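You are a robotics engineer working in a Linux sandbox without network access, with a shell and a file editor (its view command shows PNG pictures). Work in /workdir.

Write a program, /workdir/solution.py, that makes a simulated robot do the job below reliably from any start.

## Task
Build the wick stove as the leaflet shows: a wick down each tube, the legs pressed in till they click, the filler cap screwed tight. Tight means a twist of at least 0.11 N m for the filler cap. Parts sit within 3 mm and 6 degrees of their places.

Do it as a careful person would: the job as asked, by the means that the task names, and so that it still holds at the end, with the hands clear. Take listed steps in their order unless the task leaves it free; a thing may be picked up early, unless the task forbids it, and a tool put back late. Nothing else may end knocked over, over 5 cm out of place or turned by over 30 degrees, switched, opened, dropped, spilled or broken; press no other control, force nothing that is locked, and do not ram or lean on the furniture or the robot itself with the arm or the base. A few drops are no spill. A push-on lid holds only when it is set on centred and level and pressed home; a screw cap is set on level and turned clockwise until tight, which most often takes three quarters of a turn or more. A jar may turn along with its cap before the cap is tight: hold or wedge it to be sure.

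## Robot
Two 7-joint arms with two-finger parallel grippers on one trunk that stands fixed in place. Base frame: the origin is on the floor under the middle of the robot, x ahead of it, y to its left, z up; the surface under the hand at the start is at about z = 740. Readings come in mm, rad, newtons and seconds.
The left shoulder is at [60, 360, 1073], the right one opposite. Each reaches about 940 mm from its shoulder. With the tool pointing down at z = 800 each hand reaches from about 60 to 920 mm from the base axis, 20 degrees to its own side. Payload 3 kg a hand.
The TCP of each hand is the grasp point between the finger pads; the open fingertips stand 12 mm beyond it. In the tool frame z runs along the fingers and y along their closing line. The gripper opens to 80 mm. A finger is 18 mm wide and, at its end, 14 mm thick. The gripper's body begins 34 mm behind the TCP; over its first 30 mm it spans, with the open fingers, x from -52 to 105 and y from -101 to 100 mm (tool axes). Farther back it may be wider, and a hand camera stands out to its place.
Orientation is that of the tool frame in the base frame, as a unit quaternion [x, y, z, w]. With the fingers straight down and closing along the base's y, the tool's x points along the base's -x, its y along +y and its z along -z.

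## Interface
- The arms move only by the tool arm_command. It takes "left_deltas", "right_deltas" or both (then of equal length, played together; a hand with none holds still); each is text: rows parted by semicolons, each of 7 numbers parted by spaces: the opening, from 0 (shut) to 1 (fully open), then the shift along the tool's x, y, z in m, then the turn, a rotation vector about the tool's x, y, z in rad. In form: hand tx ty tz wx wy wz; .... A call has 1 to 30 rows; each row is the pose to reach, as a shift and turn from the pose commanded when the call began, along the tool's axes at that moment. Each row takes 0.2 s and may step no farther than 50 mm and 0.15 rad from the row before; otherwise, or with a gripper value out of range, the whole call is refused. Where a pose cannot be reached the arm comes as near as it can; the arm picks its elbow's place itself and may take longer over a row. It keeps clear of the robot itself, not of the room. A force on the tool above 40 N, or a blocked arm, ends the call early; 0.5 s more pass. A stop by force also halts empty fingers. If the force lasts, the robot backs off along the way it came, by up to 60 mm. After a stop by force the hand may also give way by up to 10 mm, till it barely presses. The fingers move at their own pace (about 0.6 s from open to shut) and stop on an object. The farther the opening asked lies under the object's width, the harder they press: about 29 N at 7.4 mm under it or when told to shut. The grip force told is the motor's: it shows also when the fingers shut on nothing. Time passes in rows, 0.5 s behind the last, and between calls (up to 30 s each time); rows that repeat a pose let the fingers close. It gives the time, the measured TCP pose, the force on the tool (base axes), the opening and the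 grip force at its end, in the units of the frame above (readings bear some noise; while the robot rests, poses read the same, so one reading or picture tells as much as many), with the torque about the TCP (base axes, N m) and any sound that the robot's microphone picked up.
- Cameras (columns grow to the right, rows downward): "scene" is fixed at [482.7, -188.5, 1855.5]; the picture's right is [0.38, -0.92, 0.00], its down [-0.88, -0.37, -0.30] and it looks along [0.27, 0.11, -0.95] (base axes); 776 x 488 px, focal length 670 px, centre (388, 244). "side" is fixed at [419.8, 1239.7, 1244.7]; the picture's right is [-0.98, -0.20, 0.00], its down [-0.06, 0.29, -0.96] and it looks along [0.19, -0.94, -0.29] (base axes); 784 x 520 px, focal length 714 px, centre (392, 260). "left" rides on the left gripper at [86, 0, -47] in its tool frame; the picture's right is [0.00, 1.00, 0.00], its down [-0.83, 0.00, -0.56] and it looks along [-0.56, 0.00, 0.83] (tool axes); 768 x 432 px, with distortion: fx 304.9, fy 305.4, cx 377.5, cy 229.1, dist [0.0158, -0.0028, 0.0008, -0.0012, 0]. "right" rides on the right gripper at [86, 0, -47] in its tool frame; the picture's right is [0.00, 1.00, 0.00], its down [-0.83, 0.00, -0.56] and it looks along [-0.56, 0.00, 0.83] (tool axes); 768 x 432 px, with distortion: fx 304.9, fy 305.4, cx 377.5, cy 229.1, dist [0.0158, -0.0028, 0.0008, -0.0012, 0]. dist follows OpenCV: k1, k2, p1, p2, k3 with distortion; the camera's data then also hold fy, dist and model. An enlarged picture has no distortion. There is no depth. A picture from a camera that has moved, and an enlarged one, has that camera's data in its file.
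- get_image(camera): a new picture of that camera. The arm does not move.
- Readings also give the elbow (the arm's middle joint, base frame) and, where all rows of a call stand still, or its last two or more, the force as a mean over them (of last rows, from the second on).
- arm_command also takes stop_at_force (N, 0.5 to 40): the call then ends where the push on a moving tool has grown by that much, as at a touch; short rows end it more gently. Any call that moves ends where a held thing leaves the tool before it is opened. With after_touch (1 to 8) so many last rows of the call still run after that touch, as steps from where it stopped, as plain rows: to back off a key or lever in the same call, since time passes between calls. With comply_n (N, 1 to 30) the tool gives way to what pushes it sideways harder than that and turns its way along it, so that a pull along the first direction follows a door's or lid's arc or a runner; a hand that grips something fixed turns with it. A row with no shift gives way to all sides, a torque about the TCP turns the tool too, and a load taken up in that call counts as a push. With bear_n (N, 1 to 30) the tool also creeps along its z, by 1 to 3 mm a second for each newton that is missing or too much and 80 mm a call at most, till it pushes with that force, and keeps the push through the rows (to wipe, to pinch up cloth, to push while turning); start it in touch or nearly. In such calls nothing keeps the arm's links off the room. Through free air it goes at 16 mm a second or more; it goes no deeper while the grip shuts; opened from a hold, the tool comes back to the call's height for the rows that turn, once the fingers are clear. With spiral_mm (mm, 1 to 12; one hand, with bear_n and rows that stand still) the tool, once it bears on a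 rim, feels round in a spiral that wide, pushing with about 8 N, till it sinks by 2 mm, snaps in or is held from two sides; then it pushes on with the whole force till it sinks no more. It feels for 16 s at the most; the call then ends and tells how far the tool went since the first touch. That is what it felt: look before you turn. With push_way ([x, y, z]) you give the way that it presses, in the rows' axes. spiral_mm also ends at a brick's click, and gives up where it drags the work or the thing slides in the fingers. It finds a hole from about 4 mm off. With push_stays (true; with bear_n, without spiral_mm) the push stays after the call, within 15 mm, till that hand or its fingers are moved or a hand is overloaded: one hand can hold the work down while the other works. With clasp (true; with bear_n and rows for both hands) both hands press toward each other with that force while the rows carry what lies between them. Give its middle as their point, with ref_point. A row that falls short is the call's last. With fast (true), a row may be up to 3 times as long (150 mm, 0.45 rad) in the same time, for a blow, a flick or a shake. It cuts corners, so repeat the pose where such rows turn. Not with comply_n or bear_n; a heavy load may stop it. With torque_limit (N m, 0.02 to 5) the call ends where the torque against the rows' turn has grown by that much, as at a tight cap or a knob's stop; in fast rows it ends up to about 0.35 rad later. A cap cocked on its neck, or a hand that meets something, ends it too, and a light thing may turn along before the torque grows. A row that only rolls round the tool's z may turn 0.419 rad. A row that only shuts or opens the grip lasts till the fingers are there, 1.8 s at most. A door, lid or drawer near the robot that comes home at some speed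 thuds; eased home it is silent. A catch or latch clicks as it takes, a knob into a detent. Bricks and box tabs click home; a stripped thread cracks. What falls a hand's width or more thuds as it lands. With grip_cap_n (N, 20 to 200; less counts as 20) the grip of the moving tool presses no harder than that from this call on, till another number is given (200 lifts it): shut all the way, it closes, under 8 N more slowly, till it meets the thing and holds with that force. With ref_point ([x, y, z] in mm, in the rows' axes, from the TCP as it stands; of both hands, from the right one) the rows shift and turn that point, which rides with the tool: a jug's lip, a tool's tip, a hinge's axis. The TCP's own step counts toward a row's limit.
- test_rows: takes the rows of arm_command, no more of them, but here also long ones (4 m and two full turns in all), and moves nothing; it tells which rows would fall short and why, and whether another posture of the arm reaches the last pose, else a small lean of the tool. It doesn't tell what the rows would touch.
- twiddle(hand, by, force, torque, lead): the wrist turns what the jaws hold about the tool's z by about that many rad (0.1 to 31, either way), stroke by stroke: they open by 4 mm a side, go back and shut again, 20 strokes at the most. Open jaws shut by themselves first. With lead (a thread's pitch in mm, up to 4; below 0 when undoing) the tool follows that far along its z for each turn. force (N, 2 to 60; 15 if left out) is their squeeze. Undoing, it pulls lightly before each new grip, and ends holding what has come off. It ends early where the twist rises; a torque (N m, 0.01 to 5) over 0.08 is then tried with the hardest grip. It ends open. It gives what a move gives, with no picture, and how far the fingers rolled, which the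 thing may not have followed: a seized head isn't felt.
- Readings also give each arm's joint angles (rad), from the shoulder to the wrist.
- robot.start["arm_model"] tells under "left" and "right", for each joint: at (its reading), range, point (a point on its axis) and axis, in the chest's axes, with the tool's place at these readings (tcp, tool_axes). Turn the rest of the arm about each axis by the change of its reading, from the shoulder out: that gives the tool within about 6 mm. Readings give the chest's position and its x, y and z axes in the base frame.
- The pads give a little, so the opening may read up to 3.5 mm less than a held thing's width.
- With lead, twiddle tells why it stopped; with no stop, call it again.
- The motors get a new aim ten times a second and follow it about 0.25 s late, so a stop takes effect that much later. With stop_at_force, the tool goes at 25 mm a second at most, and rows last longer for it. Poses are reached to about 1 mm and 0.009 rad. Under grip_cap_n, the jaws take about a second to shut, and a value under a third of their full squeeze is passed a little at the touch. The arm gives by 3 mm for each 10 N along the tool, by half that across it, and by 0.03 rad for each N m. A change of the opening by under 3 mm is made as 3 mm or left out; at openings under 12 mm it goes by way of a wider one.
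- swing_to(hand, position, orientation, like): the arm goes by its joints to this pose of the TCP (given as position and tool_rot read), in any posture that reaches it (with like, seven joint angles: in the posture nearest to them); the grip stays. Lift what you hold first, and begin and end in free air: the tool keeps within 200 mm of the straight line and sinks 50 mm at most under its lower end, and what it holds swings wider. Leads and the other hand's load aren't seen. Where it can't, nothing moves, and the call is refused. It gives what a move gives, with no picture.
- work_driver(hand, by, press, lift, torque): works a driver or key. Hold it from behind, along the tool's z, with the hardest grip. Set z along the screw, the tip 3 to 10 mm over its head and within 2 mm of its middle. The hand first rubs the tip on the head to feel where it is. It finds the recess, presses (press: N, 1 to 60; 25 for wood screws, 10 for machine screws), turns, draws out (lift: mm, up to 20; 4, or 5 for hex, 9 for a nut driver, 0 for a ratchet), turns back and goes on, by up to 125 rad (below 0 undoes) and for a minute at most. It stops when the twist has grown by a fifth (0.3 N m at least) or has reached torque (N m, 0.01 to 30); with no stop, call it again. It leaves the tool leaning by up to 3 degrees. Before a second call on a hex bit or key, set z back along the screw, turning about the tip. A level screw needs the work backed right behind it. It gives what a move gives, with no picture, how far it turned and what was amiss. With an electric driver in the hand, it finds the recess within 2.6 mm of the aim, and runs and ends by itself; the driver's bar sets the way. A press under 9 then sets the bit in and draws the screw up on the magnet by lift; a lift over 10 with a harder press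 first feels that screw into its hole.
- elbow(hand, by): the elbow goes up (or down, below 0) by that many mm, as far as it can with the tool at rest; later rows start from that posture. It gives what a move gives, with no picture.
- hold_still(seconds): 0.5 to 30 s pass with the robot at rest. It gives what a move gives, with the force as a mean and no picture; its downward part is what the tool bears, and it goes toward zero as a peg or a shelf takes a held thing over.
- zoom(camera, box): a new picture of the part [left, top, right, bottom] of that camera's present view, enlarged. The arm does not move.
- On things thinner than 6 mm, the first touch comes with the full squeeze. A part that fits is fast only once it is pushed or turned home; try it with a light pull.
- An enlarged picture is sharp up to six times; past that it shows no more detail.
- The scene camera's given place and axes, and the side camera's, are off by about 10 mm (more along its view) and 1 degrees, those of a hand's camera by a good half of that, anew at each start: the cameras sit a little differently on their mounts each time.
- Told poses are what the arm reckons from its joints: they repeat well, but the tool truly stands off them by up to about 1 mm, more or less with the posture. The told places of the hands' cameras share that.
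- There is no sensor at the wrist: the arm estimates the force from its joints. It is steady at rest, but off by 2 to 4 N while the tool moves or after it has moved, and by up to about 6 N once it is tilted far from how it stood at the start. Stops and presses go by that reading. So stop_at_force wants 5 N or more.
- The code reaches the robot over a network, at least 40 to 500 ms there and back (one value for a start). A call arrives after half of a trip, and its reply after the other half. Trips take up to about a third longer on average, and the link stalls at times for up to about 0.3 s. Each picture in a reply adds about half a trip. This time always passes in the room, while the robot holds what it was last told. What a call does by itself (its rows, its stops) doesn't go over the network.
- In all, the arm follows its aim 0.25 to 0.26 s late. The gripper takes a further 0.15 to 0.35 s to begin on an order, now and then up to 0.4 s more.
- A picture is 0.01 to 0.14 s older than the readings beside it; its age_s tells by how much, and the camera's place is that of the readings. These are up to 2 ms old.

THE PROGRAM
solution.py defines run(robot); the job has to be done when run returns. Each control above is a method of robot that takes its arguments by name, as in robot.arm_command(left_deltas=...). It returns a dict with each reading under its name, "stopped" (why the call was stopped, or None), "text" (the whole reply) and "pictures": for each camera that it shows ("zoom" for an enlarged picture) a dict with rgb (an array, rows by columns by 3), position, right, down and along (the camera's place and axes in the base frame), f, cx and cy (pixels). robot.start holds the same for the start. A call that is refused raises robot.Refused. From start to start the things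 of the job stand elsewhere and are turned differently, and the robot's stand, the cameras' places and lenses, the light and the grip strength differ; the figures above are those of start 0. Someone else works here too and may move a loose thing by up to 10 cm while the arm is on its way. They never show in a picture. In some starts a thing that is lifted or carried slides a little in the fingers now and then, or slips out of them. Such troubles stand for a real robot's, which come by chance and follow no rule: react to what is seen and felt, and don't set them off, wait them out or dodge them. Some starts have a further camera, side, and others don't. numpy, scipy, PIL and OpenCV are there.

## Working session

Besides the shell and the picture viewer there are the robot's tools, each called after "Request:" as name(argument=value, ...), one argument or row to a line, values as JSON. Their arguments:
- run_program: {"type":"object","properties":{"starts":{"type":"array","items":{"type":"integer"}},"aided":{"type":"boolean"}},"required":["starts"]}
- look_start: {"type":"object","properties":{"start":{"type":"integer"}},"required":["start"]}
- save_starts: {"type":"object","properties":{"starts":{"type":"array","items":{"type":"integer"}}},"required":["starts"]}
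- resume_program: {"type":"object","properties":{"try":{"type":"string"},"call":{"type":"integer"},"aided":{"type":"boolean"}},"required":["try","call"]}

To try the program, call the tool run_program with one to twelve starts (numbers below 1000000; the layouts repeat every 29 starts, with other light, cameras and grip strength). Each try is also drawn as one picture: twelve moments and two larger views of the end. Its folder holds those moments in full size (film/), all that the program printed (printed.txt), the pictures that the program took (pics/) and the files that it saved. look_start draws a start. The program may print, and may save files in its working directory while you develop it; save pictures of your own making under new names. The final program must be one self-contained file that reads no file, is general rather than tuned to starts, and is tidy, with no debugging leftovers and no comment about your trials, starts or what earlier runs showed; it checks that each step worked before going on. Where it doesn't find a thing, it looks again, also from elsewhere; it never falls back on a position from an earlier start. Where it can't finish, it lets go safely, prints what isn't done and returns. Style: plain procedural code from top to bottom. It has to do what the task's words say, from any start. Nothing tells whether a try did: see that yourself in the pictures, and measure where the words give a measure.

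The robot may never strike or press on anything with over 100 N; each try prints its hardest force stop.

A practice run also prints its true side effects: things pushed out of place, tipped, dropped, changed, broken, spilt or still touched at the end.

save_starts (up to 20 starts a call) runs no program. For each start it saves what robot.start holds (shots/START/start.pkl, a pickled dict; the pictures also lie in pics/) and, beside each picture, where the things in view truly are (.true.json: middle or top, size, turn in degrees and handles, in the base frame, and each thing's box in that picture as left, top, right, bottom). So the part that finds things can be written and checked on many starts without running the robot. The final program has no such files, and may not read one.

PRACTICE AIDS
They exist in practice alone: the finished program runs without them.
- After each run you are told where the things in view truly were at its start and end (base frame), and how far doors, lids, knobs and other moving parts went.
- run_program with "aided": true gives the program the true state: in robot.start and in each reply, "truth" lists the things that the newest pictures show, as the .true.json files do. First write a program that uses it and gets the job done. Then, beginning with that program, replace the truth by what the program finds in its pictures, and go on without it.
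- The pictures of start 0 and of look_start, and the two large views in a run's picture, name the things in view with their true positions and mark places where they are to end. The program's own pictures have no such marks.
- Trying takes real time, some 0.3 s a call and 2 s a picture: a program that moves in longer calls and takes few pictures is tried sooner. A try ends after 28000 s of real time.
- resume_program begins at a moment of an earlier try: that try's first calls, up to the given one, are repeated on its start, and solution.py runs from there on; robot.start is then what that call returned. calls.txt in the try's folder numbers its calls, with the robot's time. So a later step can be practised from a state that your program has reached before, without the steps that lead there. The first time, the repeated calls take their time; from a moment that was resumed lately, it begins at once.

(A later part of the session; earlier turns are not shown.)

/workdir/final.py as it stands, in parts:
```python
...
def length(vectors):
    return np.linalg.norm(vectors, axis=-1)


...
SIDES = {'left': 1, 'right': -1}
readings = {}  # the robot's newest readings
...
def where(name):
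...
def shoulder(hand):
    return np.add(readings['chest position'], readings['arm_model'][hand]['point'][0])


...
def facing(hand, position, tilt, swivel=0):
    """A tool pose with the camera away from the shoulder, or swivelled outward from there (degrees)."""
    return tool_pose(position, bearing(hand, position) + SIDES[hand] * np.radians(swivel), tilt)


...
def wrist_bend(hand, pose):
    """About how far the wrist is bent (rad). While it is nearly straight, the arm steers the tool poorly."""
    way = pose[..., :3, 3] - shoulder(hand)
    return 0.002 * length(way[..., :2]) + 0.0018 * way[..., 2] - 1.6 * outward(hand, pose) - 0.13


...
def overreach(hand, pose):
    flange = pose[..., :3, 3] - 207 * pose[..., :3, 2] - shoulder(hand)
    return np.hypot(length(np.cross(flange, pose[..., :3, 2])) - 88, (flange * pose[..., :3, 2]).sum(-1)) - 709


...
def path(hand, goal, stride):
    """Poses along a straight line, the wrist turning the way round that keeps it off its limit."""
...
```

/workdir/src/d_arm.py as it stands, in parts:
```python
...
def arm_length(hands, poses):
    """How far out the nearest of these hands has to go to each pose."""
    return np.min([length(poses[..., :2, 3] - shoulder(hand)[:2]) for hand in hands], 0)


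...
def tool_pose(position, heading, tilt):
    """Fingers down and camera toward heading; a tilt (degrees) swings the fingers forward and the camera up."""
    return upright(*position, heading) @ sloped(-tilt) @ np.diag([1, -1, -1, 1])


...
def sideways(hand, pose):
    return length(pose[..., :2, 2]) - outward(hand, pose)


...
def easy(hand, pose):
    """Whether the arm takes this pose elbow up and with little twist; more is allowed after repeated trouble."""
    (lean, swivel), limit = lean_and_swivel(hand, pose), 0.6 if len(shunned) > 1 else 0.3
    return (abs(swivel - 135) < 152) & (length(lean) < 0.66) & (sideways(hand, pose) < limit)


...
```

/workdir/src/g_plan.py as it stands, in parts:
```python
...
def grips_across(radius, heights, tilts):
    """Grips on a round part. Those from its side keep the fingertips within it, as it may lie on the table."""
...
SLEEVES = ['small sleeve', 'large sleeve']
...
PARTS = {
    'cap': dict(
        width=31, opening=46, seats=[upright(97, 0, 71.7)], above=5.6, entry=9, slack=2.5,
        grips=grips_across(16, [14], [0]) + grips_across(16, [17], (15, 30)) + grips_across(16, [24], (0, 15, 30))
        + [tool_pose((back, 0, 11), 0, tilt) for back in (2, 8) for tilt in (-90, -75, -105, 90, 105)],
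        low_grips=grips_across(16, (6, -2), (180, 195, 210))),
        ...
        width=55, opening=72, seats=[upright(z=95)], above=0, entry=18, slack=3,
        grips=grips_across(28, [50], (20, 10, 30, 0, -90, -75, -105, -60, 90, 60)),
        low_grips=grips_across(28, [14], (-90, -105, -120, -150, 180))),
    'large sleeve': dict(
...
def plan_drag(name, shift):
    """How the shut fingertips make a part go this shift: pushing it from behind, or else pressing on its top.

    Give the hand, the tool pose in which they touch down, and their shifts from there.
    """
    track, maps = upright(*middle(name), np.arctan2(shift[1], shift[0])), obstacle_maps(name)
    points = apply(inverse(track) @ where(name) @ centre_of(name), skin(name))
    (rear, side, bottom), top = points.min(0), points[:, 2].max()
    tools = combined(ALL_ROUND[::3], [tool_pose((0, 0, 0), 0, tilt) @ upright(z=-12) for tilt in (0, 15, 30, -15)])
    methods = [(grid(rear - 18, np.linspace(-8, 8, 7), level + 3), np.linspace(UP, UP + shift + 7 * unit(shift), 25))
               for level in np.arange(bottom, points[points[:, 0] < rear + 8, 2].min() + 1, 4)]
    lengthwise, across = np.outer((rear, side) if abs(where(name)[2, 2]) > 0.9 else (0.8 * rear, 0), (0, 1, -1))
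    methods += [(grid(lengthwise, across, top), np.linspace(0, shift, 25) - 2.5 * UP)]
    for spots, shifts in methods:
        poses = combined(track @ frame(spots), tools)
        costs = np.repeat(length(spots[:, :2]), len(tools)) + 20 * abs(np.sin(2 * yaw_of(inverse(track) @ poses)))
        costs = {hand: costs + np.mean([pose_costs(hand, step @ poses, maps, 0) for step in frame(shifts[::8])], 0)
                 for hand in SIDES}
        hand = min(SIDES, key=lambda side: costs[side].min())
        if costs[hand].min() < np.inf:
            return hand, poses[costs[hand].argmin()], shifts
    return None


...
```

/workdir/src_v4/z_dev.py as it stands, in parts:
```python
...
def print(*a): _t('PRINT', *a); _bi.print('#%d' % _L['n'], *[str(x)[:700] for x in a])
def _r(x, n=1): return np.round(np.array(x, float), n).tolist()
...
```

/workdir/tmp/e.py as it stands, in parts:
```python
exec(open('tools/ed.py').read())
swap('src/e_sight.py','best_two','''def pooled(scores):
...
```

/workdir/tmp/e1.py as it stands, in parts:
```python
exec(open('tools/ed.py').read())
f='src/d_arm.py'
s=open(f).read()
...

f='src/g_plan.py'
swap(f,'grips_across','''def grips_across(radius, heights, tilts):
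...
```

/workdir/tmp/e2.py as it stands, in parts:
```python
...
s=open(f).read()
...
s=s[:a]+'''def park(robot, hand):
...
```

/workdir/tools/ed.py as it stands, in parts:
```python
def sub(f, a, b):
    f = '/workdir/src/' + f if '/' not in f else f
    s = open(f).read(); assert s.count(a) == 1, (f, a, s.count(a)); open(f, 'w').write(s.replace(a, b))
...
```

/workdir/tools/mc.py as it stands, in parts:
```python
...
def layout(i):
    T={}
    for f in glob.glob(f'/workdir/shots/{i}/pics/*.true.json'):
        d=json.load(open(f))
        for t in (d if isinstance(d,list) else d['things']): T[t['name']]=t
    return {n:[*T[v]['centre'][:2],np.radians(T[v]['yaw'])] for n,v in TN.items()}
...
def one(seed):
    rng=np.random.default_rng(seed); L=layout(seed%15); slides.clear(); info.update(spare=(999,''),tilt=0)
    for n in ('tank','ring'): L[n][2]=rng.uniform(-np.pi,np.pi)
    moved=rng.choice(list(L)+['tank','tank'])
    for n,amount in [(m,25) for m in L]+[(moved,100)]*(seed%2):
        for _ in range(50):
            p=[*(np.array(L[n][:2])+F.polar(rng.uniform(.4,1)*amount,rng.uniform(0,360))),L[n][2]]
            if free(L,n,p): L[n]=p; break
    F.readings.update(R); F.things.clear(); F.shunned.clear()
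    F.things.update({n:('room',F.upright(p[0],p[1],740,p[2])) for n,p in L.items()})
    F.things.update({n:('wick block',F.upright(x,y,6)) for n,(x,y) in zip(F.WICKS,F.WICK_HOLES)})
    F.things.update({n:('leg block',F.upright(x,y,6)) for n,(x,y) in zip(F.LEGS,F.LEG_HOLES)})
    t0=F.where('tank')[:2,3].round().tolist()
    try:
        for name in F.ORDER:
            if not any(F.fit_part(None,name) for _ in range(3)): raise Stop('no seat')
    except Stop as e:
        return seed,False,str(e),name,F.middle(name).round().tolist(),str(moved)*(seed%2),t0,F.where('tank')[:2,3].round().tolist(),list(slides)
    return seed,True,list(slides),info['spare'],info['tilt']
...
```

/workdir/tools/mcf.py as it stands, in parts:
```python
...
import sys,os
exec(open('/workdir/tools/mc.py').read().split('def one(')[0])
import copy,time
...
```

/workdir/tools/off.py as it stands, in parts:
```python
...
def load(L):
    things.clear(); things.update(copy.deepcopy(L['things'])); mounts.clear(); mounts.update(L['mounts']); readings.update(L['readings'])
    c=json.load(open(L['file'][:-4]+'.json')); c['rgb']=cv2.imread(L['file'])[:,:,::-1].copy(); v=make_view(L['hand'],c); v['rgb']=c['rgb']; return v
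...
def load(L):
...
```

Request:
run_program(
  starts=[25,26,27,28,135,164,200,231,263,309],
)

```text
start 25: the program ran to its end; ended at 580 s after 376 calls; force stops 0; side effects: none; picture: runs/039_start25/film.png
truly, at the start (base frame, mm): stove tank middle [810.0, -111.0, 792.0], turned -78.0 degrees; cotton wick middle [583.0, 155.0, 777.0], turned -68.0 degrees; cotton wick middle [620.0, 170.0, 777.0], turned -68.0 degrees; cotton wick middle [599.0, 118.0, 777.0], turned -68.0 degrees; cotton wick middle [636.0, 133.0, 777.0], turned -68.0 degrees; cotton wick middle [614.0, 81.0, 777.0], turned -68.0 degrees; cotton wick middle [651.0, 96.0, 777.0], turned -68.0 degrees; small burner sleeve middle [698.0, 329.0, 776.0], turned 27.0 degrees; large burner sleeve middle [775.0, 135.0, 775.0], turned 53.0 degrees; pan ring middle [826.0, -435.0, 755.0], turned 165.0 degrees; filler cap middle [601.0, -203.0, 751.0], turned 32.0 degrees; stove leg middle [584.0, -322.0, 811.0], turned -92.0 degrees; stove leg middle [582.0, -367.0, 811.0], turned -92.0 degrees; stove leg middle [581.0, -412.0, 811.0], turned -92.0 degrees; leg block middle [582.0, -367.0, 755.0], turned -92.0 degrees; wick block middle [617.0, 125.0, 753.0], turned -68.0 degrees
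truly, at the end (base frame, mm): stove tank middle [720.0, -63.0, 792.0], turned -79.0 degrees; cotton wick middle [712.0, -23.0, 821.0], turned -64.0 degrees; cotton wick middle [750.0, -36.0, 821.0], turned -71.0 degrees; cotton wick middle [689.0, -90.0, 821.0], turned -71.0 degrees; cotton wick middle [728.0, -103.0, 821.0], turned -72.0 degrees; cotton wick middle [681.0, -49.0, 821.0], turned -66.0 degrees; cotton wick middle [759.0, -75.0, 821.0], turned -71.0 degrees; small burner sleeve middle [720.0, -62.0, 871.0], turned 22.0 degrees; large burner sleeve middle [719.0, -63.0, 870.0], turned 55.0 degrees; pan ring middle [719.0, -65.0, 924.0], turned 161.0 degrees; filler cap middle [624.0, -81.0, 822.0], turned 28.0 degrees; stove leg middle [813.0, -44.0, 856.0], turned -90.0 degrees; stove leg middle [689.0, -152.0, 856.0], turned -90.0 degrees; stove leg middle [657.0, 9.0, 856.0], turned -90.0 degrees; leg block middle [582.0, -367.0, 755.0], turned -92.0 degrees; wick block middle [617.0, 125.0, 753.0], turned -68.0 degrees
The stove is built.

start 26: the program ran to its end; ended at 691 s after 339 calls; force stops 0; side effects: none; picture: runs/039_start26/film.png
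truly, at the start (base frame, mm): stove tank middle [759.0, -76.0, 792.0], turned -93.0 degrees; cotton wick middle [645.0, 170.0, 777.0], turned -93.0 degrees; cotton wick middle [685.0, 168.0, 777.0], turned -93.0 degrees; cotton wick middle [643.0, 130.0, 777.0], turned -93.0 degrees; cotton wick middle [683.0, 128.0, 777.0], turned -93.0 degrees; cotton wick middle [641.0, 90.0, 777.0], turned -93.0 degrees; cotton wick middle [681.0, 88.0, 777.0], turned -93.0 degrees; small burner sleeve middle [944.0, 318.0, 776.0], turned -111.0 degrees; large burner sleeve middle [896.0, 168.0, 775.0], turned 157.0 degrees; pan ring middle [798.0, -422.0, 755.0], turned 158.0 degrees; filler cap middle [581.0, 32.0, 751.0], turned 44.0 degrees; stove leg middle [603.0, -331.0, 811.0], turned -92.0 degrees; stove leg middle [602.0, -376.0, 811.0], turned -92.0 degrees; stove leg middle [600.0, -421.0, 811.0], turned -92.0 degrees; leg block middle [602.0, -376.0, 755.0], turned -92.0 degrees; wick block middle [663.0, 129.0, 753.0], turned -93.0 degrees
truly, at the end (base frame, mm): stove tank middle [700.0, -95.0, 792.0], turned -66.0 degrees; cotton wick middle [741.0, -99.0, 822.0], turned -139.0 degrees; cotton wick middle [716.0, -133.0, 821.0], turned -93.0 degrees; cotton wick middle [676.0, -128.0, 821.0], turned -171.0 degrees; cotton wick middle [724.0, -62.0, 821.0], turned -98.0 degrees; cotton wick middle [659.0, -91.0, 821.0], turned -93.0 degrees; cotton wick middle [684.0, -58.0, 821.0], turned -91.0 degrees; small burner sleeve middle [955.0, 316.0, 776.0], turned -115.0 degrees; large burner sleeve middle [896.0, 168.0, 775.0], turned 157.0 degrees; pan ring middle [798.0, -422.0, 755.0], turned 158.0 degrees; filler cap middle [611.0, -135.0, 823.0],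 turned 47.0 degrees; stove leg middle [603.0, -331.0, 811.0], turned -92.0 degrees; stove leg middle [602.0, -376.0, 811.0], turned -92.0 degrees; stove leg middle [600.0, -421.0, 811.0], turned -92.0 degrees; leg block middle [602.0, -376.0, 755.0], turned -92.0 degrees; wick block middle [663.0, 129.0, 753.0], turned -93.0 degrees
the small sleeve was too cramped to grip
the small sleeve was too cramped to grip
the small sleeve was too cramped to grip
the small sleeve was too cramped to grip
the small sleeve was too cramped to grip
the small sleeve was too cramped to grip
the small sleeve was too cramped to grip
the small sleeve was too cramped to grip
the small sleeve was too cramped to grip
the small sleeve was too cramped to grip
the small sleeve was too cramped to grip
the small sleeve was too cramped to grip
Not done: small sleeve, large sleeve, leg 1, leg 2, leg 3, ring

start 27: the program ran to its end; ended at 682 s after 412 calls; force stops 0; side effects: none; picture: runs/039_start27/film.png
truly, at the start (base frame, mm): stove tank middle [903.0, 160.0, 792.0], turned -91.0 degrees; cotton wick middle [621.0, 246.0, 777.0], turned -51.0 degrees; cotton wick middle [652.0, 271.0, 777.0], turned -51.0 degrees; cotton wick middle [646.0, 215.0, 777.0], turned -51.0 degrees; cotton wick middle [677.0, 240.0, 777.0], turned -51.0 degrees; cotton wick middle [671.0, 184.0, 777.0], turned -51.0 degrees; cotton wick middle [703.0, 209.0, 777.0], turned -51.0 degrees; small burner sleeve middle [920.0, 370.0, 776.0], turned 125.0 degrees; large burner sleeve middle [697.0, 482.0, 775.0], turned 101.0 degrees; pan ring middle [823.0, -269.0, 755.0], turned 4.0 degrees; filler cap middle [645.0, -214.0, 751.0], turned 63.0 degrees; stove leg middle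 [590.0, -63.0, 811.0], turned -53.0 degrees; stove leg middle [617.0, -99.0, 811.0], turned -53.0 degrees; stove leg middle [644.0, -135.0, 811.0], turned -53.0 degrees; leg block middle [617.0, -99.0, 755.0], turned -53.0 degrees; wick block middle [662.0, 228.0, 753.0], turned -51.0 degrees
truly, at the end (base frame, mm): stove tank middle [749.0, 32.0, 792.0], turned -53.0 degrees; cotton wick middle [724.0, 65.0, 821.0], turned -51.0 degrees; cotton wick middle [765.0, 70.0, 821.0], turned -59.0 degrees; cotton wick middle [708.0, 28.0, 821.0], turned -57.0 degrees; cotton wick middle [790.0, 37.0, 821.0], turned -57.0 degrees; cotton wick middle [733.0, -5.0, 821.0], turned -48.0 degrees; cotton wick middle [774.0, 0.0, 821.0], turned -54.0 degrees; small burner sleeve middle [749.0, 32.0, 871.0], turned 125.0 degrees; large burner sleeve middle [750.0, 33.0, 870.0], turned 48.0 degrees; pan ring middle [747.0, 33.0, 924.0], turned 67.0 degrees; filler cap middle [671.0, -26.0, 823.0], turned 57.0 degrees; stove leg middle [662.0, 70.0, 856.0], turned -52.0 degrees; stove leg middle [760.0, -62.0, 856.0], turned -102.0 degrees; stove leg middle [825.0, 89.0, 856.0], turned 5.0 degrees; wick block middle [662.0, 229.0, 753.0], turned -51.0 degrees; leg block middle [617.0, -99.0, 755.0], turned -53.0 degrees
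The stove is built.

start 28: the program ran to its end; ended at 779 s after 484 calls; force stops 0; side effects: none; picture: runs/039_start28/film.png
truly, at the start (base frame, mm): stove tank middle [807.0, 26.0, 792.0], turned 89.0 degrees; cotton wick middle [605.0, 293.0, 777.0], turned -63.0 degrees; cotton wick middle [640.0, 311.0, 777.0], turned -63.0 degrees; cotton wick middle [623.0, 257.0, 777.0], turned -63.0 degrees; cotton wick middle [659.0, 275.0, 777.0], turned -63.0 degrees; cotton wick middle [641.0, 222.0, 777.0], turned -63.0 degrees; cotton wick middle [677.0, 240.0, 777.0], turned -63.0 degrees; small burner sleeve middle [718.0, 400.0, 776.0], turned -159.0 degrees; large burner sleeve middle [895.0, 252.0, 775.0], turned 87.0 degrees; pan ring middle [819.0, -285.0, 755.0], turned -146.0 degrees; filler cap middle [604.0, 3.0, 751.0], turned -179.0 degrees; stove leg middle [616.0, -188.0, 811.0], turned -104.0 degrees; stove leg middle [605.0, -231.0, 811.0], turned -104.0 degrees; stove leg middle [594.0, -275.0, 811.0], turned -104.0 degrees; leg block middle [605.0, -231.0, 755.0], turned -104.0 degrees; wick block middle [641.0, 266.0, 753.0], turned -63.0 degrees
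truly, at the end (base frame, mm): stove tank middle [735.0, -22.0, 792.0], turned 3.0 degrees; cotton wick middle [753.0, 15.0, 821.0], turned -165.0 degrees; cotton wick middle [694.0, -24.0, 821.0], turned -62.0 degrees; cotton wick middle [716.0, -59.0, 821.0], turned -65.0 degrees; cotton wick middle [776.0, -19.0, 821.0], turned -69.0 degrees; cotton wick middle [758.0, -56.0, 821.0], turned -65.0 degrees; cotton wick middle [712.0, 13.0, 821.0], turned -65.0 degrees; small burner sleeve middle [736.0, -22.0, 871.0], turned -157.0 degrees; large burner sleeve middle [734.0, -22.0, 870.0], turned 89.0 degrees; pan ring middle [737.0, -23.0, 924.0], turned -117.0 degrees; filler cap middle [741.0, -119.0, 822.0], turned -115.0 degrees; stove leg middle [730.0, 73.0, 856.0], turned -88.0 degrees; stove leg middle [820.0, -65.0, 856.0], turned -106.0 degrees; stove leg middle [656.0, -74.0, 856.0], turned -106.0 degrees; leg block middle [605.0, -231.0, 755.0], turned -104.0 degrees; wick block middle [641.0, 266.0, 753.0], turned -63.0 degrees
the cap slipped out of the right hand
the wick 2 slipped out of the left hand
The stove is built.

start 135: the program ran to its end; ended at 971 s after 523 calls; force stops 0; side effects: none; picture: runs/039_start135/film.png
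truly, at the start (base frame, mm): stove tank middle [757.0, -3.0, 792.0], turned -78.0 degrees; cotton wick middle [671.0, 346.0, 777.0], turned -88.0 degrees; cotton wick middle [711.0, 347.0, 777.0], turned -88.0 degrees; cotton wick middle [672.0, 306.0, 777.0], turned -88.0 degrees; cotton wick middle [712.0, 307.0, 777.0], turned -88.0 degrees; cotton wick middle [673.0, 266.0, 777.0], turned -88.0 degrees; cotton wick middle [713.0, 267.0, 777.0], turned -88.0 degrees; small burner sleeve middle [722.0, 441.0, 776.0], turned 22.0 degrees; large burner sleeve middle [877.0, 274.0, 775.0], turned -31.0 degrees; pan ring middle [805.0, -323.0, 755.0], turned 147.0 degrees; filler cap middle [571.0, -141.0, 751.0], turned -174.0 degrees; stove leg middle [599.0, -227.0, 811.0], turned -99.0 degrees; stove leg middle [592.0, -271.0, 811.0], turned -99.0 degrees; stove leg middle [585.0, -316.0, 811.0], turned -99.0 degrees; leg block middle [592.0, -271.0, 755.0], turned -99.0 degrees; wick block middle [692.0, 306.0, 753.0], turned -88.0 degrees
truly, at the end (base frame, mm): stove tank middle [711.0, -24.0, 792.0], turned -88.0 degrees; cotton wick middle [710.0, 17.0, 821.0], turned -90.0 degrees; cotton wick middle [746.0, -2.0, 821.0], turned -84.0 degrees; cotton wick middle [675.0, -5.0, 821.0], turned -104.0 degrees; cotton wick middle [677.0, -46.0, 821.0], turned -86.0 degrees; cotton wick middle [713.0, -65.0, 821.0], turned -87.0 degrees; cotton wick middle [747.0, -43.0, 821.0], turned -94.0 degrees; small burner sleeve middle [711.0, -24.0, 871.0], turned -104.0 degrees; large burner sleeve middle [711.0, -24.0, 870.0], turned -19.0 degrees; pan ring middle [711.0, -26.0, 924.0], turned 152.0 degrees; filler cap middle [614.0, -28.0, 823.0], turned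 -41.0 degrees; stove leg middle [806.0, -21.0, 856.0], turned -98.0 degrees; stove leg middle [667.0, -108.0, 856.0], turned -99.0 degrees; stove leg middle [661.0, 56.0, 856.0], turned -97.0 degrees; leg block middle [592.0, -271.0, 755.0], turned -99.0 degrees; wick block middle [691.0, 307.0, 753.0], turned -88.0 degrees
the wick 3 slipped out of the left hand
the wick 6 slipped out of the left hand
the small sleeve slipped out of the left hand
the small sleeve slipped out of the left hand
The stove is built.

start 164: the program ran to its end; ended at 649 s after 394 calls; force stops 0; side effects: none; picture: runs/039_start164/film.png
truly, at the start (base frame, mm): stove tank middle [757.0, -3.0, 792.0], turned -78.0 degrees; cotton wick middle [671.0, 346.0, 777.0], turned -88.0 degrees; cotton wick middle [711.0, 347.0, 777.0], turned -88.0 degrees; cotton wick middle [672.0, 306.0, 777.0], turned -88.0 degrees; cotton wick middle [712.0, 307.0, 777.0], turned -88.0 degrees; cotton wick middle [673.0, 266.0, 777.0], turned -88.0 degrees; cotton wick middle [713.0, 267.0, 777.0], turned -88.0 degrees; small burner sleeve middle [722.0, 441.0, 776.0], turned 22.0 degrees; large burner sleeve middle [877.0, 274.0, 775.0], turned -31.0 degrees; pan ring middle [805.0, -323.0, 755.0], turned 147.0 degrees; filler cap middle [571.0, -141.0, 751.0], turned -174.0 degrees; stove leg middle [599.0, -227.0, 811.0], turned -99.0 degrees; stove leg middle [592.0, -271.0, 811.0], turned -99.0 degrees; stove leg middle [585.0, -316.0, 811.0], turned -99.0 degrees; leg block middle [592.0, -271.0, 755.0], turned -99.0 degrees; wick block middle [692.0, 306.0, 753.0], turned -88.0 degrees
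truly, at the end (base frame, mm): stove tank middle [700.0, -18.0, 792.0], turned -81.0 degrees; cotton wick middle [732.0, 8.0, 821.0], turned -87.0 degrees; cotton wick middle [662.0, -4.0, 821.0], turned -88.0 degrees; cotton wick middle [668.0, -45.0, 821.0], turned -87.0 degrees; cotton wick middle [738.0, -33.0, 821.0], turned -90.0 degrees; cotton wick middle [694.0, 22.0, 821.0], turned -88.0 degrees; cotton wick middle [707.0, -58.0, 821.0], turned -88.0 degrees; small burner sleeve middle [700.0, -19.0, 871.0], turned 21.0 degrees; large burner sleeve middle [701.0, -19.0, 870.0], turned -34.0 degrees; pan ring middle [700.0, -20.0, 924.0], turned 159.0 degrees; filler cap middle [604.0, -34.0, 823.0], turned -23.0 degrees; stove leg middle [640.0, 55.0, 856.0], turned -100.0 degrees; stove leg middle [794.0, -3.0, 856.0], turned 18.0 degrees; stove leg middle [666.0, -107.0, 856.0], turned -102.0 degrees; leg block middle [592.0, -271.0, 755.0], turned -99.0 degrees; wick block middle [691.0, 306.0, 753.0], turned -88.0 degrees
The stove is built.

start 200: the program ran to its end; ended at 686 s after 348 calls; force stops 0; side effects: none; picture: runs/039_start200/film.png
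truly, at the start (base frame, mm): stove tank middle [759.0, -76.0, 792.0], turned -93.0 degrees; cotton wick middle [645.0, 170.0, 777.0], turned -93.0 degrees; cotton wick middle [685.0, 168.0, 777.0], turned -93.0 degrees; cotton wick middle [643.0, 130.0, 777.0], turned -93.0 degrees; cotton wick middle [683.0, 128.0, 777.0], turned -93.0 degrees; cotton wick middle [641.0, 90.0, 777.0], turned -93.0 degrees; cotton wick middle [681.0, 88.0, 777.0], turned -93.0 degrees; small burner sleeve middle [944.0, 318.0, 776.0], turned -111.0 degrees; large burner sleeve middle [896.0, 168.0, 775.0], turned 157.0 degrees; pan ring middle [798.0, -422.0, 755.0], turned 158.0 degrees; filler cap middle [581.0, 32.0, 751.0], turned 44.0 degrees; stove leg middle [603.0, -331.0, 811.0], turned -92.0 degrees; stove leg middle [602.0, -376.0, 811.0], turned -92.0 degrees; stove leg middle [600.0, -421.0, 811.0], turned -92.0 degrees; wick block middle [663.0, 129.0, 753.0], turned -93.0 degrees; leg block middle [602.0, -376.0, 755.0], turned -92.0 degrees
truly, at the end (base frame, mm): stove tank middle [698.0, -98.0, 792.0], turned -122.0 degrees; cotton wick middle [739.0, -100.0, 821.0], turned -92.0 degrees; cotton wick middle [717.0, -135.0, 821.0], turned -90.0 degrees; cotton wick middle [676.0, -133.0, 821.0], turned -179.0 degrees; cotton wick middle [657.0, -97.0, 821.0], turned -90.0 degrees; cotton wick middle [720.0, -64.0, 821.0], turned -94.0 degrees; cotton wick middle [679.0, -62.0, 821.0], turned -90.0 degrees; small burner sleeve middle [949.0, 318.0, 776.0], turned -110.0 degrees; large burner sleeve middle [896.0, 168.0, 775.0], turned 157.0 degrees; pan ring middle [798.0, -422.0, 755.0], turned 158.0 degrees; filler cap middle [616.0, -46.0, 823.0],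 turned -93.0 degrees; stove leg middle [603.0, -331.0, 811.0], turned -92.0 degrees; stove leg middle [602.0, -376.0, 811.0], turned -92.0 degrees; stove leg middle [600.0, -421.0, 811.0], turned -92.0 degrees; leg block middle [602.0, -376.0, 755.0], turned -92.0 degrees; wick block middle [663.0, 129.0, 753.0], turned -93.0 degrees
the small sleeve was too cramped to grip
the small sleeve was too cramped to grip
the small sleeve was too cramped to grip
the small sleeve was too cramped to grip
the small sleeve was too cramped to grip
the small sleeve was too cramped to grip
the small sleeve was too cramped to grip
the small sleeve was too cramped to grip
the small sleeve was too cramped to grip
the small sleeve was too cramped to grip
the small sleeve was too cramped to grip
the small sleeve was too cramped to grip
Not done: small sleeve, large sleeve, leg 1, leg 2, leg 3, ring

start 231: the program ran to its end; ended at 653 s after 413 calls; force stops 1, the hardest at 40 N; side effects: none; picture: runs/039_start231/film.png
truly, at the start (base frame, mm): stove tank middle [807.0, 26.0, 792.0], turned 89.0 degrees; cotton wick middle [605.0, 293.0, 777.0], turned -63.0 degrees; cotton wick middle [640.0, 311.0, 777.0], turned -63.0 degrees; cotton wick middle [623.0, 257.0, 777.0], turned -63.0 degrees; cotton wick middle [659.0, 275.0, 777.0], turned -63.0 degrees; cotton wick middle [641.0, 222.0, 777.0], turned -63.0 degrees; cotton wick middle [677.0, 240.0, 777.0], turned -63.0 degrees; small burner sleeve middle [718.0, 400.0, 776.0], turned -159.0 degrees; large burner sleeve middle [895.0, 252.0, 775.0], turned 87.0 degrees; pan ring middle [819.0, -285.0, 755.0], turned -146.0 degrees; filler cap middle [604.0, 3.0, 751.0], turned -179.0 degrees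; stove leg middle [616.0, -188.0, 811.0], turned -104.0 degrees; stove leg middle [605.0, -231.0, 811.0], turned -104.0 degrees; stove leg middle [594.0, -275.0, 811.0], turned -104.0 degrees; leg block middle [605.0, -231.0, 755.0], turned -104.0 degrees; wick block middle [641.0, 266.0, 753.0], turned -63.0 degrees
truly, at the end (base frame, mm): stove tank middle [763.0, -23.0, 792.0], turned -4.0 degrees; cotton wick middle [744.0, 14.0, 821.0], turned -61.0 degrees; cotton wick middle [722.0, -19.0, 821.0], turned -59.0 degrees; cotton wick middle [785.0, 11.0, 821.0], turned -59.0 degrees; cotton wick middle [740.0, -56.0, 821.0], turned -64.0 degrees; cotton wick middle [803.0, -25.0, 821.0], turned -61.0 degrees; cotton wick middle [781.0, -59.0, 821.0], turned -62.0 degrees; small burner sleeve middle [763.0, -23.0, 871.0], turned -155.0 degrees; large burner sleeve middle [762.0, -23.0, 870.0], turned 84.0 degrees; pan ring middle [765.0, -24.0, 924.0], turned -124.0 degrees; filler cap middle [756.0, -119.0, 822.0], turned -85.0 degrees; stove leg middle [769.0, 72.0, 856.0], turned 8.0 degrees; stove leg middle [842.0, -75.0, 856.0], turned 147.0 degrees; stove leg middle [677.0, -65.0, 856.0], turned -103.0 degrees; leg block middle [605.0, -232.0, 755.0], turned -104.0 degrees; wick block middle [641.0, 266.0, 753.0], turned -63.0 degrees
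The stove is built.

start 263: the program ran to its end; ended at 587 s after 404 calls; force stops 0; side effects: none; picture: runs/039_start263/film.png
truly, at the start (base frame, mm): stove tank middle [821.0, -12.0, 792.0], turned -98.0 degrees; cotton wick middle [575.0, 209.0, 777.0], turned -93.0 degrees; cotton wick middle [615.0, 207.0, 777.0], turned -93.0 degrees; cotton wick middle [573.0, 169.0, 777.0], turned -93.0 degrees; cotton wick middle [613.0, 167.0, 777.0], turned -93.0 degrees; cotton wick middle [571.0, 129.0, 777.0], turned -93.0 degrees; cotton wick middle [611.0, 127.0, 777.0], turned -93.0 degrees; small burner sleeve middle [700.0, 451.0, 776.0], turned -32.0 degrees; large burner sleeve middle [830.0, 232.0, 775.0], turned -124.0 degrees; pan ring middle [811.0, -387.0, 755.0], turned 147.0 degrees; filler cap middle [591.0, -392.0, 751.0], turned 2.0 degrees; stove leg middle [618.0, -178.0, 811.0], turned -94.0 degrees; stove leg middle [615.0, -223.0, 811.0], turned -94.0 degrees; stove leg middle [613.0, -268.0, 811.0], turned -94.0 degrees; leg block middle [615.0, -223.0, 755.0], turned -94.0 degrees; wick block middle [593.0, 168.0, 753.0], turned -93.0 degrees
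truly, at the end (base frame, mm): stove tank middle [731.0, -41.0, 792.0], turned -107.0 degrees; cotton wick middle [759.0, -71.0, 821.0], turned -93.0 degrees; cotton wick middle [771.0, -32.0, 821.0], turned -95.0 degrees; cotton wick middle [718.0, -81.0, 821.0], turned -171.0 degrees; cotton wick middle [691.0, -51.0, 821.0], turned -99.0 degrees; cotton wick middle [703.0, -11.0, 821.0], turned -92.0 degrees; cotton wick middle [742.0, -2.0, 821.0], turned -99.0 degrees; small burner sleeve middle [731.0, -41.0, 871.0], turned -31.0 degrees; large burner sleeve middle [730.0, -41.0, 870.0], turned -158.0 degrees; pan ring middle [729.0, -42.0, 924.0], turned 133.0 degrees; filler cap middle [638.0, -13.0, 822.0], turned -3.0 degrees; stove leg middle [822.0, -68.0, 856.0], turned -96.0 degrees; stove leg middle [661.0, -106.0, 856.0], turned 12.0 degrees; stove leg middle [709.0, 51.0, 856.0], turned -96.0 degrees; leg block middle [615.0, -223.0, 755.0], turned -94.0 degrees; wick block middle [592.0, 168.0, 753.0], turned -93.0 degrees
The stove is built.

start 309: the program ran to its end; ended at 617 s after 401 calls; force stops 0; side effects: none; picture: runs/039_start309/film.png
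truly, at the start (base frame, mm): stove tank middle [757.0, -3.0, 792.0], turned -78.0 degrees; cotton wick middle [671.0, 346.0, 777.0], turned -88.0 degrees; cotton wick middle [711.0, 347.0, 777.0], turned -88.0 degrees; cotton wick middle [672.0, 306.0, 777.0], turned -88.0 degrees; cotton wick middle [712.0, 307.0, 777.0], turned -88.0 degrees; cotton wick middle [673.0, 266.0, 777.0], turned -88.0 degrees; cotton wick middle [713.0, 267.0, 777.0], turned -88.0 degrees; small burner sleeve middle [722.0, 441.0, 776.0], turned 22.0 degrees; large burner sleeve middle [877.0, 274.0, 775.0], turned -31.0 degrees; pan ring middle [805.0, -323.0, 755.0], turned 147.0 degrees; filler cap middle [571.0, -141.0, 751.0], turned -174.0 degrees; stove leg middle [599.0, -227.0, 811.0], turned -99.0 degrees; stove leg middle [592.0, -271.0, 811.0], turned -99.0 degrees; stove leg middle [585.0, -316.0, 811.0], turned -99.0 degrees; leg block middle [592.0, -271.0, 755.0], turned -99.0 degrees; wick block middle [692.0, 306.0, 753.0], turned -88.0 degrees
truly, at the end (base frame, mm): stove tank middle [707.0, -29.0, 792.0], turned -89.0 degrees; cotton wick middle [706.0, 12.0, 821.0], turned -90.0 degrees; cotton wick middle [670.0, -9.0, 821.0], turned -87.0 degrees; cotton wick middle [672.0, -50.0, 821.0], turned -85.0 degrees; cotton wick middle [742.0, -8.0, 821.0], turned -88.0 degrees; cotton wick middle [708.0, -70.0, 821.0], turned -87.0 degrees; cotton wick middle [743.0, -49.0, 821.0], turned -87.0 degrees; small burner sleeve middle [707.0, -29.0, 871.0], turned 19.0 degrees; large burner sleeve middle [706.0, -28.0, 870.0], turned -29.0 degrees; pan ring middle [706.0, -31.0, 924.0], turned 151.0 degrees; filler cap middle [610.0, -31.0, 823.0], turned -31.0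 degrees; stove leg middle [802.0, -26.0, 856.0], turned -98.0 degrees; stove leg middle [661.0, -112.0, 856.0], turned 11.0 degrees; stove leg middle [658.0, 52.0, 856.0], turned -99.0 degrees; leg block middle [592.0, -271.0, 755.0], turned -99.0 degrees; wick block middle [692.0, 306.0, 753.0], turned -88.0 degrees
The stove is built.
```

```bash
cd /workdir && python - <<'E'
import pickle, numpy as np, final as F
R=pickle.load(open('/workdir/runs/026_start94/plans.pkl','rb'))[0]['readings']; F.readings.update(R)
print(F.shoulder('left'))
for z in (790,860,950,1000):
  row=[]
  for tilt in (0,20,30,36,45,55,65,75):
    d=np.arange(700,1100)
    P=np.array([F.facing('left',F.shoulder('left')*(1,1,0)+(x,0,z),tilt) for x in d])
    k=(F.overreach('left',P)<-2).sum()-1
    row.append((tilt,int(d[k]),round(float(F.wrist_bend('left',P[k])),2)))
  print(z,row)
E
ls shots | tr '\n' ' '; grep -n "" runs/039_start26/calls.txt | sed -n 205,240p | cut -c1-150
```

```text
[  59.7  360.  1073.1]
790 [(0, 790, 0.94), (20, 850, 0.51), (30, 871, 0.3), (36, 879, 0.18), (45, 887, 0.0), (55, 886, -0.18), (65, 875, -0.34), (75, 869, -0.45)]
860 [(0, 794, 1.07), (20, 858, 0.66), (30, 882, 0.45), (36, 893, 0.33), (45, 903, 0.16), (55, 907, -0.01), (65, 901, -0.16), (75, 886, -0.29)]
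950 [(0, 790, 1.23), (20, 859, 0.82), (30, 886, 0.62), (36, 899, 0.51), (45, 914, 0.35), (55, 922, 0.18), (65, 922, 0.04), (75, 912, -0.07)]
1000 [(0, 782, 1.3), (20, 854, 0.9), (30, 883, 0.7), (36, 898, 0.59), (45, 915, 0.44), (55, 926, 0.28), (65, 928, 0.14), (75, 921, 0.03)]
0 1 10 11 12 13 14 2 3 4 5 6 7 8 9 205:205 366.6 s arm_command
206:206 367.6 s arm_command
207:207 367.8 s zoom
208:208 368.4 s zoom
209:209 370.2 s arm_command
210:210 373.1 s arm_command
211:211 374.6 s arm_command
212:212 376.0 s arm_command
213:213 376.2 s zoom
214:214 378.3 s arm_command
215:215 378.6 s zoom
216:216 381.9 s arm_command
217:217 382.1 s zoom
218:218 382.5 s zoom
219:219 384.7 s arm_command
220:220 384.9 s zoom
221:221 388.3 s arm_command
222:222 389.9 s arm_command
223:223 391.4 s arm_command
224:224 393.6 s arm_command
225:225 393.8 s zoom
226:226 396.7 s arm_command
227:227 397.6 s arm_command
228:228 397.8 s zoom
229:229 398.4 s zoom
230:230 400.3 s arm_command
231:231 403.2 s arm_command
232:232 404.7 s arm_command
233:233 406.0 s arm_command
234:234 406.2 s zoom
235:235 409.3 s arm_command
236:236 409.6 s zoom
237:237 409.9 s zoom
238:238 412.1 s arm_command
239:239 412.3 s zoom
240:240 415.9 s arm_command
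```

View /workdir/runs/039_start26/film.png

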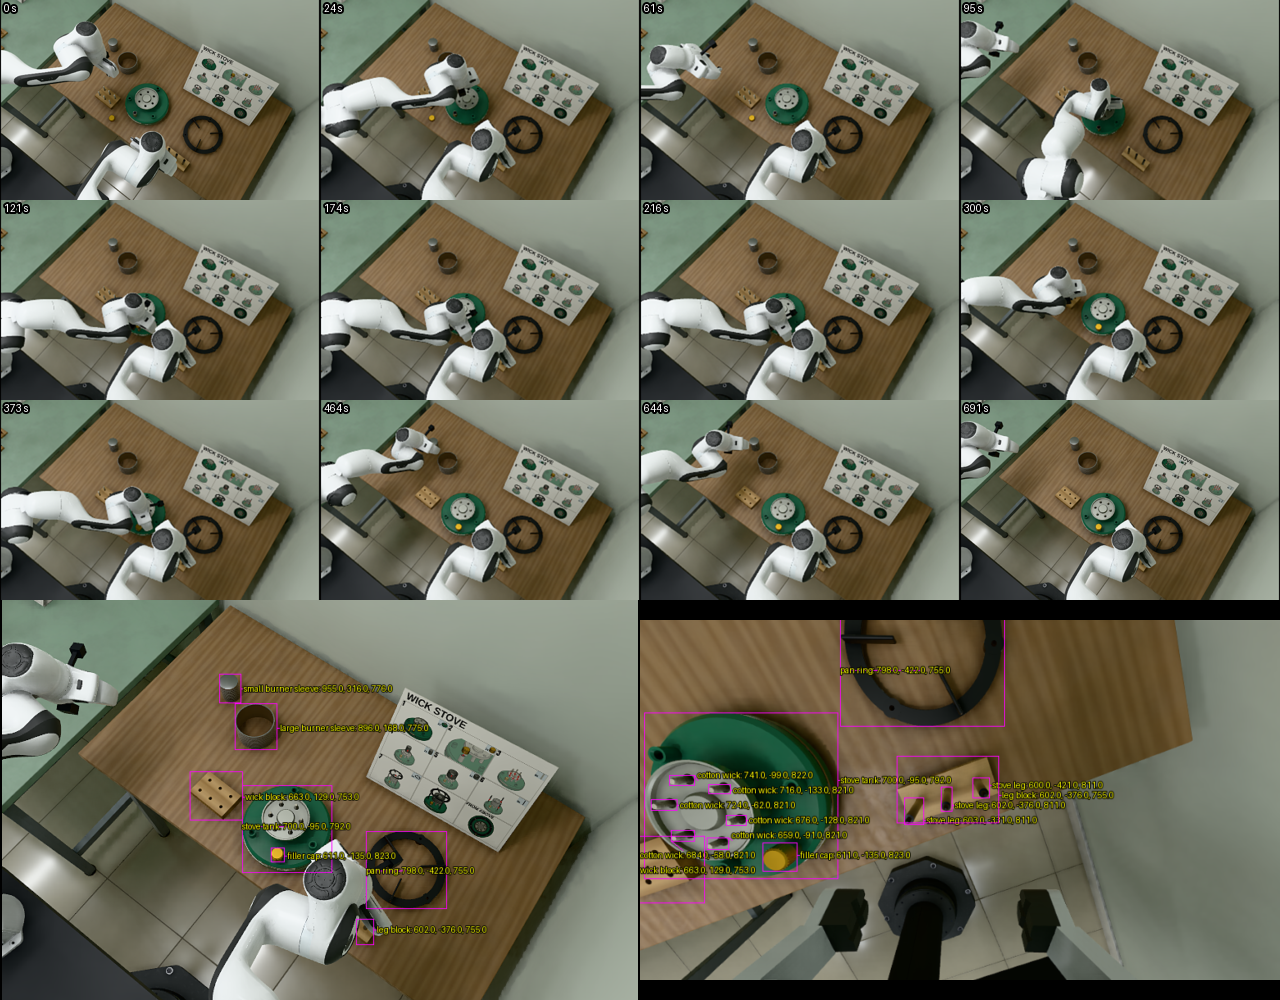

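Request:
save_starts(
  starts=[15,16,17,18,19,20,21,22,23,24,25,26,27,28],
)

```text
shots/15: start.pkl, pics/000_scene.true.json, pics/000_right.true.json, pics/000_left.true.json, pics/000_side.true.json
shots/16: start.pkl, pics/000_scene.true.json, pics/000_right.true.json, pics/000_left.true.json, pics/000_side.true.json
shots/17: start.pkl, pics/000_scene.true.json, pics/000_right.true.json, pics/000_left.true.json, pics/000_side.true.json
shots/18: start.pkl, pics/000_scene.true.json, pics/000_right.true.json, pics/000_left.true.json, pics/000_side.true.json
shots/19: start.pkl, pics/000_scene.true.json, pics/000_right.true.json, pics/000_left.true.json, pics/000_side.true.json
shots/20: start.pkl, pics/000_scene.true.json, pics/000_right.true.json, pics/000_left.true.json, pics/000_side.true.json
shots/21: start.pkl, pics/000_scene.true.json, pics/000_right.true.json, pics/000_left.true.json, pics/000_side.true.json
shots/22: start.pkl, pics/000_scene.true.json, pics/000_right.true.json, pics/000_left.true.json, pics/000_side.true.json
shots/23: start.pkl, pics/000_scene.true.json, pics/000_right.true.json, pics/000_left.true.json, pics/000_side.true.json
shots/24: start.pkl, pics/000_scene.true.json, pics/000_right.true.json, pics/000_left.true.json, pics/000_side.true.json
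shots/25: start.pkl, pics/000_scene.true.json, pics/000_right.true.json, pics/000_left.true.json, pics/000_side.true.json
shots/26: start.pkl, pics/000_scene.true.json, pics/000_right.true.json, pics/000_left.true.json, pics/000_side.true.json
shots/27: start.pkl, pics/000_scene.true.json, pics/000_right.true.json, pics/000_left.true.json, pics/000_side.true.json
shots/28: start.pkl, pics/000_scene.true.json, pics/000_right.true.json, pics/000_left.true.json, pics/000_side.true.json
```

```bash
cd /workdir && python - <<'E'
import sys; sys.path.insert(0,'tools')
import mc, numpy as np
rows=[]
for i in range(29):
    try: L=mc.layout(i)
    except Exception as e: print(i,'missing',e); continue
    rows.append([min(np.hypot(p[0]-60,p[1]-s) for s in (360,-360)) for p in L.values()])
    print(i,' '.join('%s(%d,%d)'%(n[:7].replace(' ',''),p[0],p[1]) for n,p in L.items() if n in('tank','ring','large sleeve','small sleeve','cap')))
rows=np.array(rows)
for n,c in zip(L,rows.T): print(n,np.sort(c)[::-1][:10].round())
E
```

```text
0 tank(806,-32) ring(828,-352) larges(790,237) smalls(826,436) cap(581,3)
1 tank(793,-55) ring(797,-365) larges(797,173) smalls(659,377) cap(602,32)
2 tank(821,-12) ring(811,-387) larges(830,232) smalls(700,451) cap(591,-392)
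3 tank(797,23) ring(789,-265) larges(882,277) smalls(714,389) cap(603,96)
4 tank(795,-43) ring(817,-448) larges(910,224) smalls(771,405) cap(576,36)
5 tank(823,47) ring(794,-297) larges(908,258) smalls(633,408) cap(615,95)
6 tank(779,65) ring(808,-213) larges(771,416) smalls(898,300) cap(547,-161)
7 tank(824,74) ring(815,-239) larges(911,340) smalls(766,355) cap(621,138)
8 tank(796,69) ring(827,-246) larges(942,330) smalls(703,449) cap(592,357)
9 tank(805,71) ring(847,-273) larges(924,309) smalls(624,428) cap(734,-108)
10 tank(771,2) ring(877,-316) larges(917,240) smalls(656,371) cap(683,-252)
11 tank(829,-11) ring(800,-327) larges(798,259) smalls(874,423) cap(568,-1)
12 tank(701,100) ring(804,-222) larges(896,334) smalls(733,467) cap(581,322)
13 tank(802,-90) ring(813,-437) larges(907,161) smalls(749,195) cap(608,-59)
14 tank(837,-42) ring(839,-304) larges(869,368) smalls(704,386) cap(560,-6)
15 tank(816,-38) ring(823,-369) larges(925,236) smalls(595,84) cap(635,-120)
16 tank(746,42) ring(828,-232) larges(906,258) smalls(598,466) cap(585,56)
17 tank(823,-1) ring(812,-333) larges(937,238) smalls(610,319) cap(607,-31)
18 tank(803,11) ring(842,-324) larges(959,311) smalls(621,83) cap(622,-45)
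19 tank(757,-3) ring(805,-323) larges(877,274) smalls(722,441) cap(571,-141)
20 tank(821,116) ring(815,-235) larges(839,351) smalls(749,522) cap(587,262)
21 tank(754,29) ring(834,-254) larges(658,407) smalls(928,392) cap(600,-125)
22 tank(788,-20) ring(804,-311) larges(936,356) smalls(730,419) cap(610,-35)
23 tank(807,0) ring(786,-316) larges(866,237) smalls(796,382) cap(579,15)
24 tank(811,-86) ring(784,-359) larges(698,382) smalls(861,170) cap(581,-109)
25 tank(810,-111) ring(826,-435) larges(775,135) smalls(698,329) cap(601,-203)
26 tank(759,-76) ring(798,-422) larges(896,168) smalls(944,318) cap(581,32)
27 tank(903,160) ring(823,-269) larges(697,482) smalls(920,370) cap(645,-214)
28 tank(807,26) ring(819,-285) larges(895,252) smalls(718,400) cap(604,3)
tank [866. 844. 843. 840. 837. 829. 825. 822. 821. 818.]
ring [818. 792. 783. 781. 781. 779. 775. 770. 768. 768.]
large sleeve [900. 885. 883. 876. 874. 870. 866. 865. 861. 858.]
small sleeve [885. 869. 860. 840. 823. 816. 770. 736. 712. 708.]
cap [720. 651. 644. 639. 638. 634. 632. 632. 625. 623.]
leg block [631. 617. 615. 602. 600. 594. 592. 584. 581. 579.]
wick block [684. 669. 669. 666. 658. 646. 644. 639. 634. 634.]
```

```bash
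cd /workdir && python - <<'E'
exec(open('tools/ed.py').read())
sub('g_plan.py', "        grips=grips_across(28, [50], (20, 10, 30, 0, -90, -75, -105, -60, 90, 60)),\n",
 "        grips=grips_across(28, [50], (20, 10, 30, 0, -90, -75, -105, -60, 90, 60))\n"
 "        + [tool_pose((-short, 0, 56), 0, tilt) for short, tilt in ((8, 37), (8, 46), (15, 46))],\n")
sub('d_arm.py', """    return (abs(swivel - 135) < 152) & (length(lean) < 0.66) & (sideways(hand, pose) < limit)""",
"""    steepest = np.where((wrist_bend(hand, pose) > -0.25) & (sideways(hand, pose) < 0.05), 0.82, 0.66)
    return (abs(swivel - 135) < 152) & (length(lean) < steepest) & (sideways(hand, pose) < limit)""")
sub('g_plan.py', """    lengthwise, across = np.outer((rear, side) if abs(where(name)[2, 2]) > 0.9 else (0.8 * rear, 0), (0, 1, -1))
""", """    share = 1 if name in ('large sleeve', 'ring') else 0.75
    lengthwise, across = np.outer((rear, side if abs(where(name)[2, 2]) > 0.9 else 0), (0, share, -share))
""")
sub('/workdir/tools/mc.py', 'layout(seed%15)', 'layout(seed%29)')
E
bash build.sh; cat > dev/far.py <<'E'

# ---- development only: sleeves alone, with a chosen far grip
_fit_part, _plan1 = fit_part, plan
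def fit_part(robot, name):
    return name not in SLEEVES or _fit_part(robot, name)
def plan(name):
    if name == 'small sleeve' and where(name)[2, 2] > 0.99:
        d = arm_length(SIDES, where(name)); part = PARTS[name]; keep = dict(part)
        part['grips'] = keep['grips'] if d > 880 else keep['grips'][-2:-1] if d > 865 else keep['grips'][-1:]
        try: r = _plan1(name)
        finally: part.update(keep)
        print('far grip', _r(d), r and _r(r[1][:3, 3]), r and r[3])
        if r: return r
    return _plan1(name)
E
bash build.sh dev/far.py
```

```text
1535 final.py
1535 final.py
```

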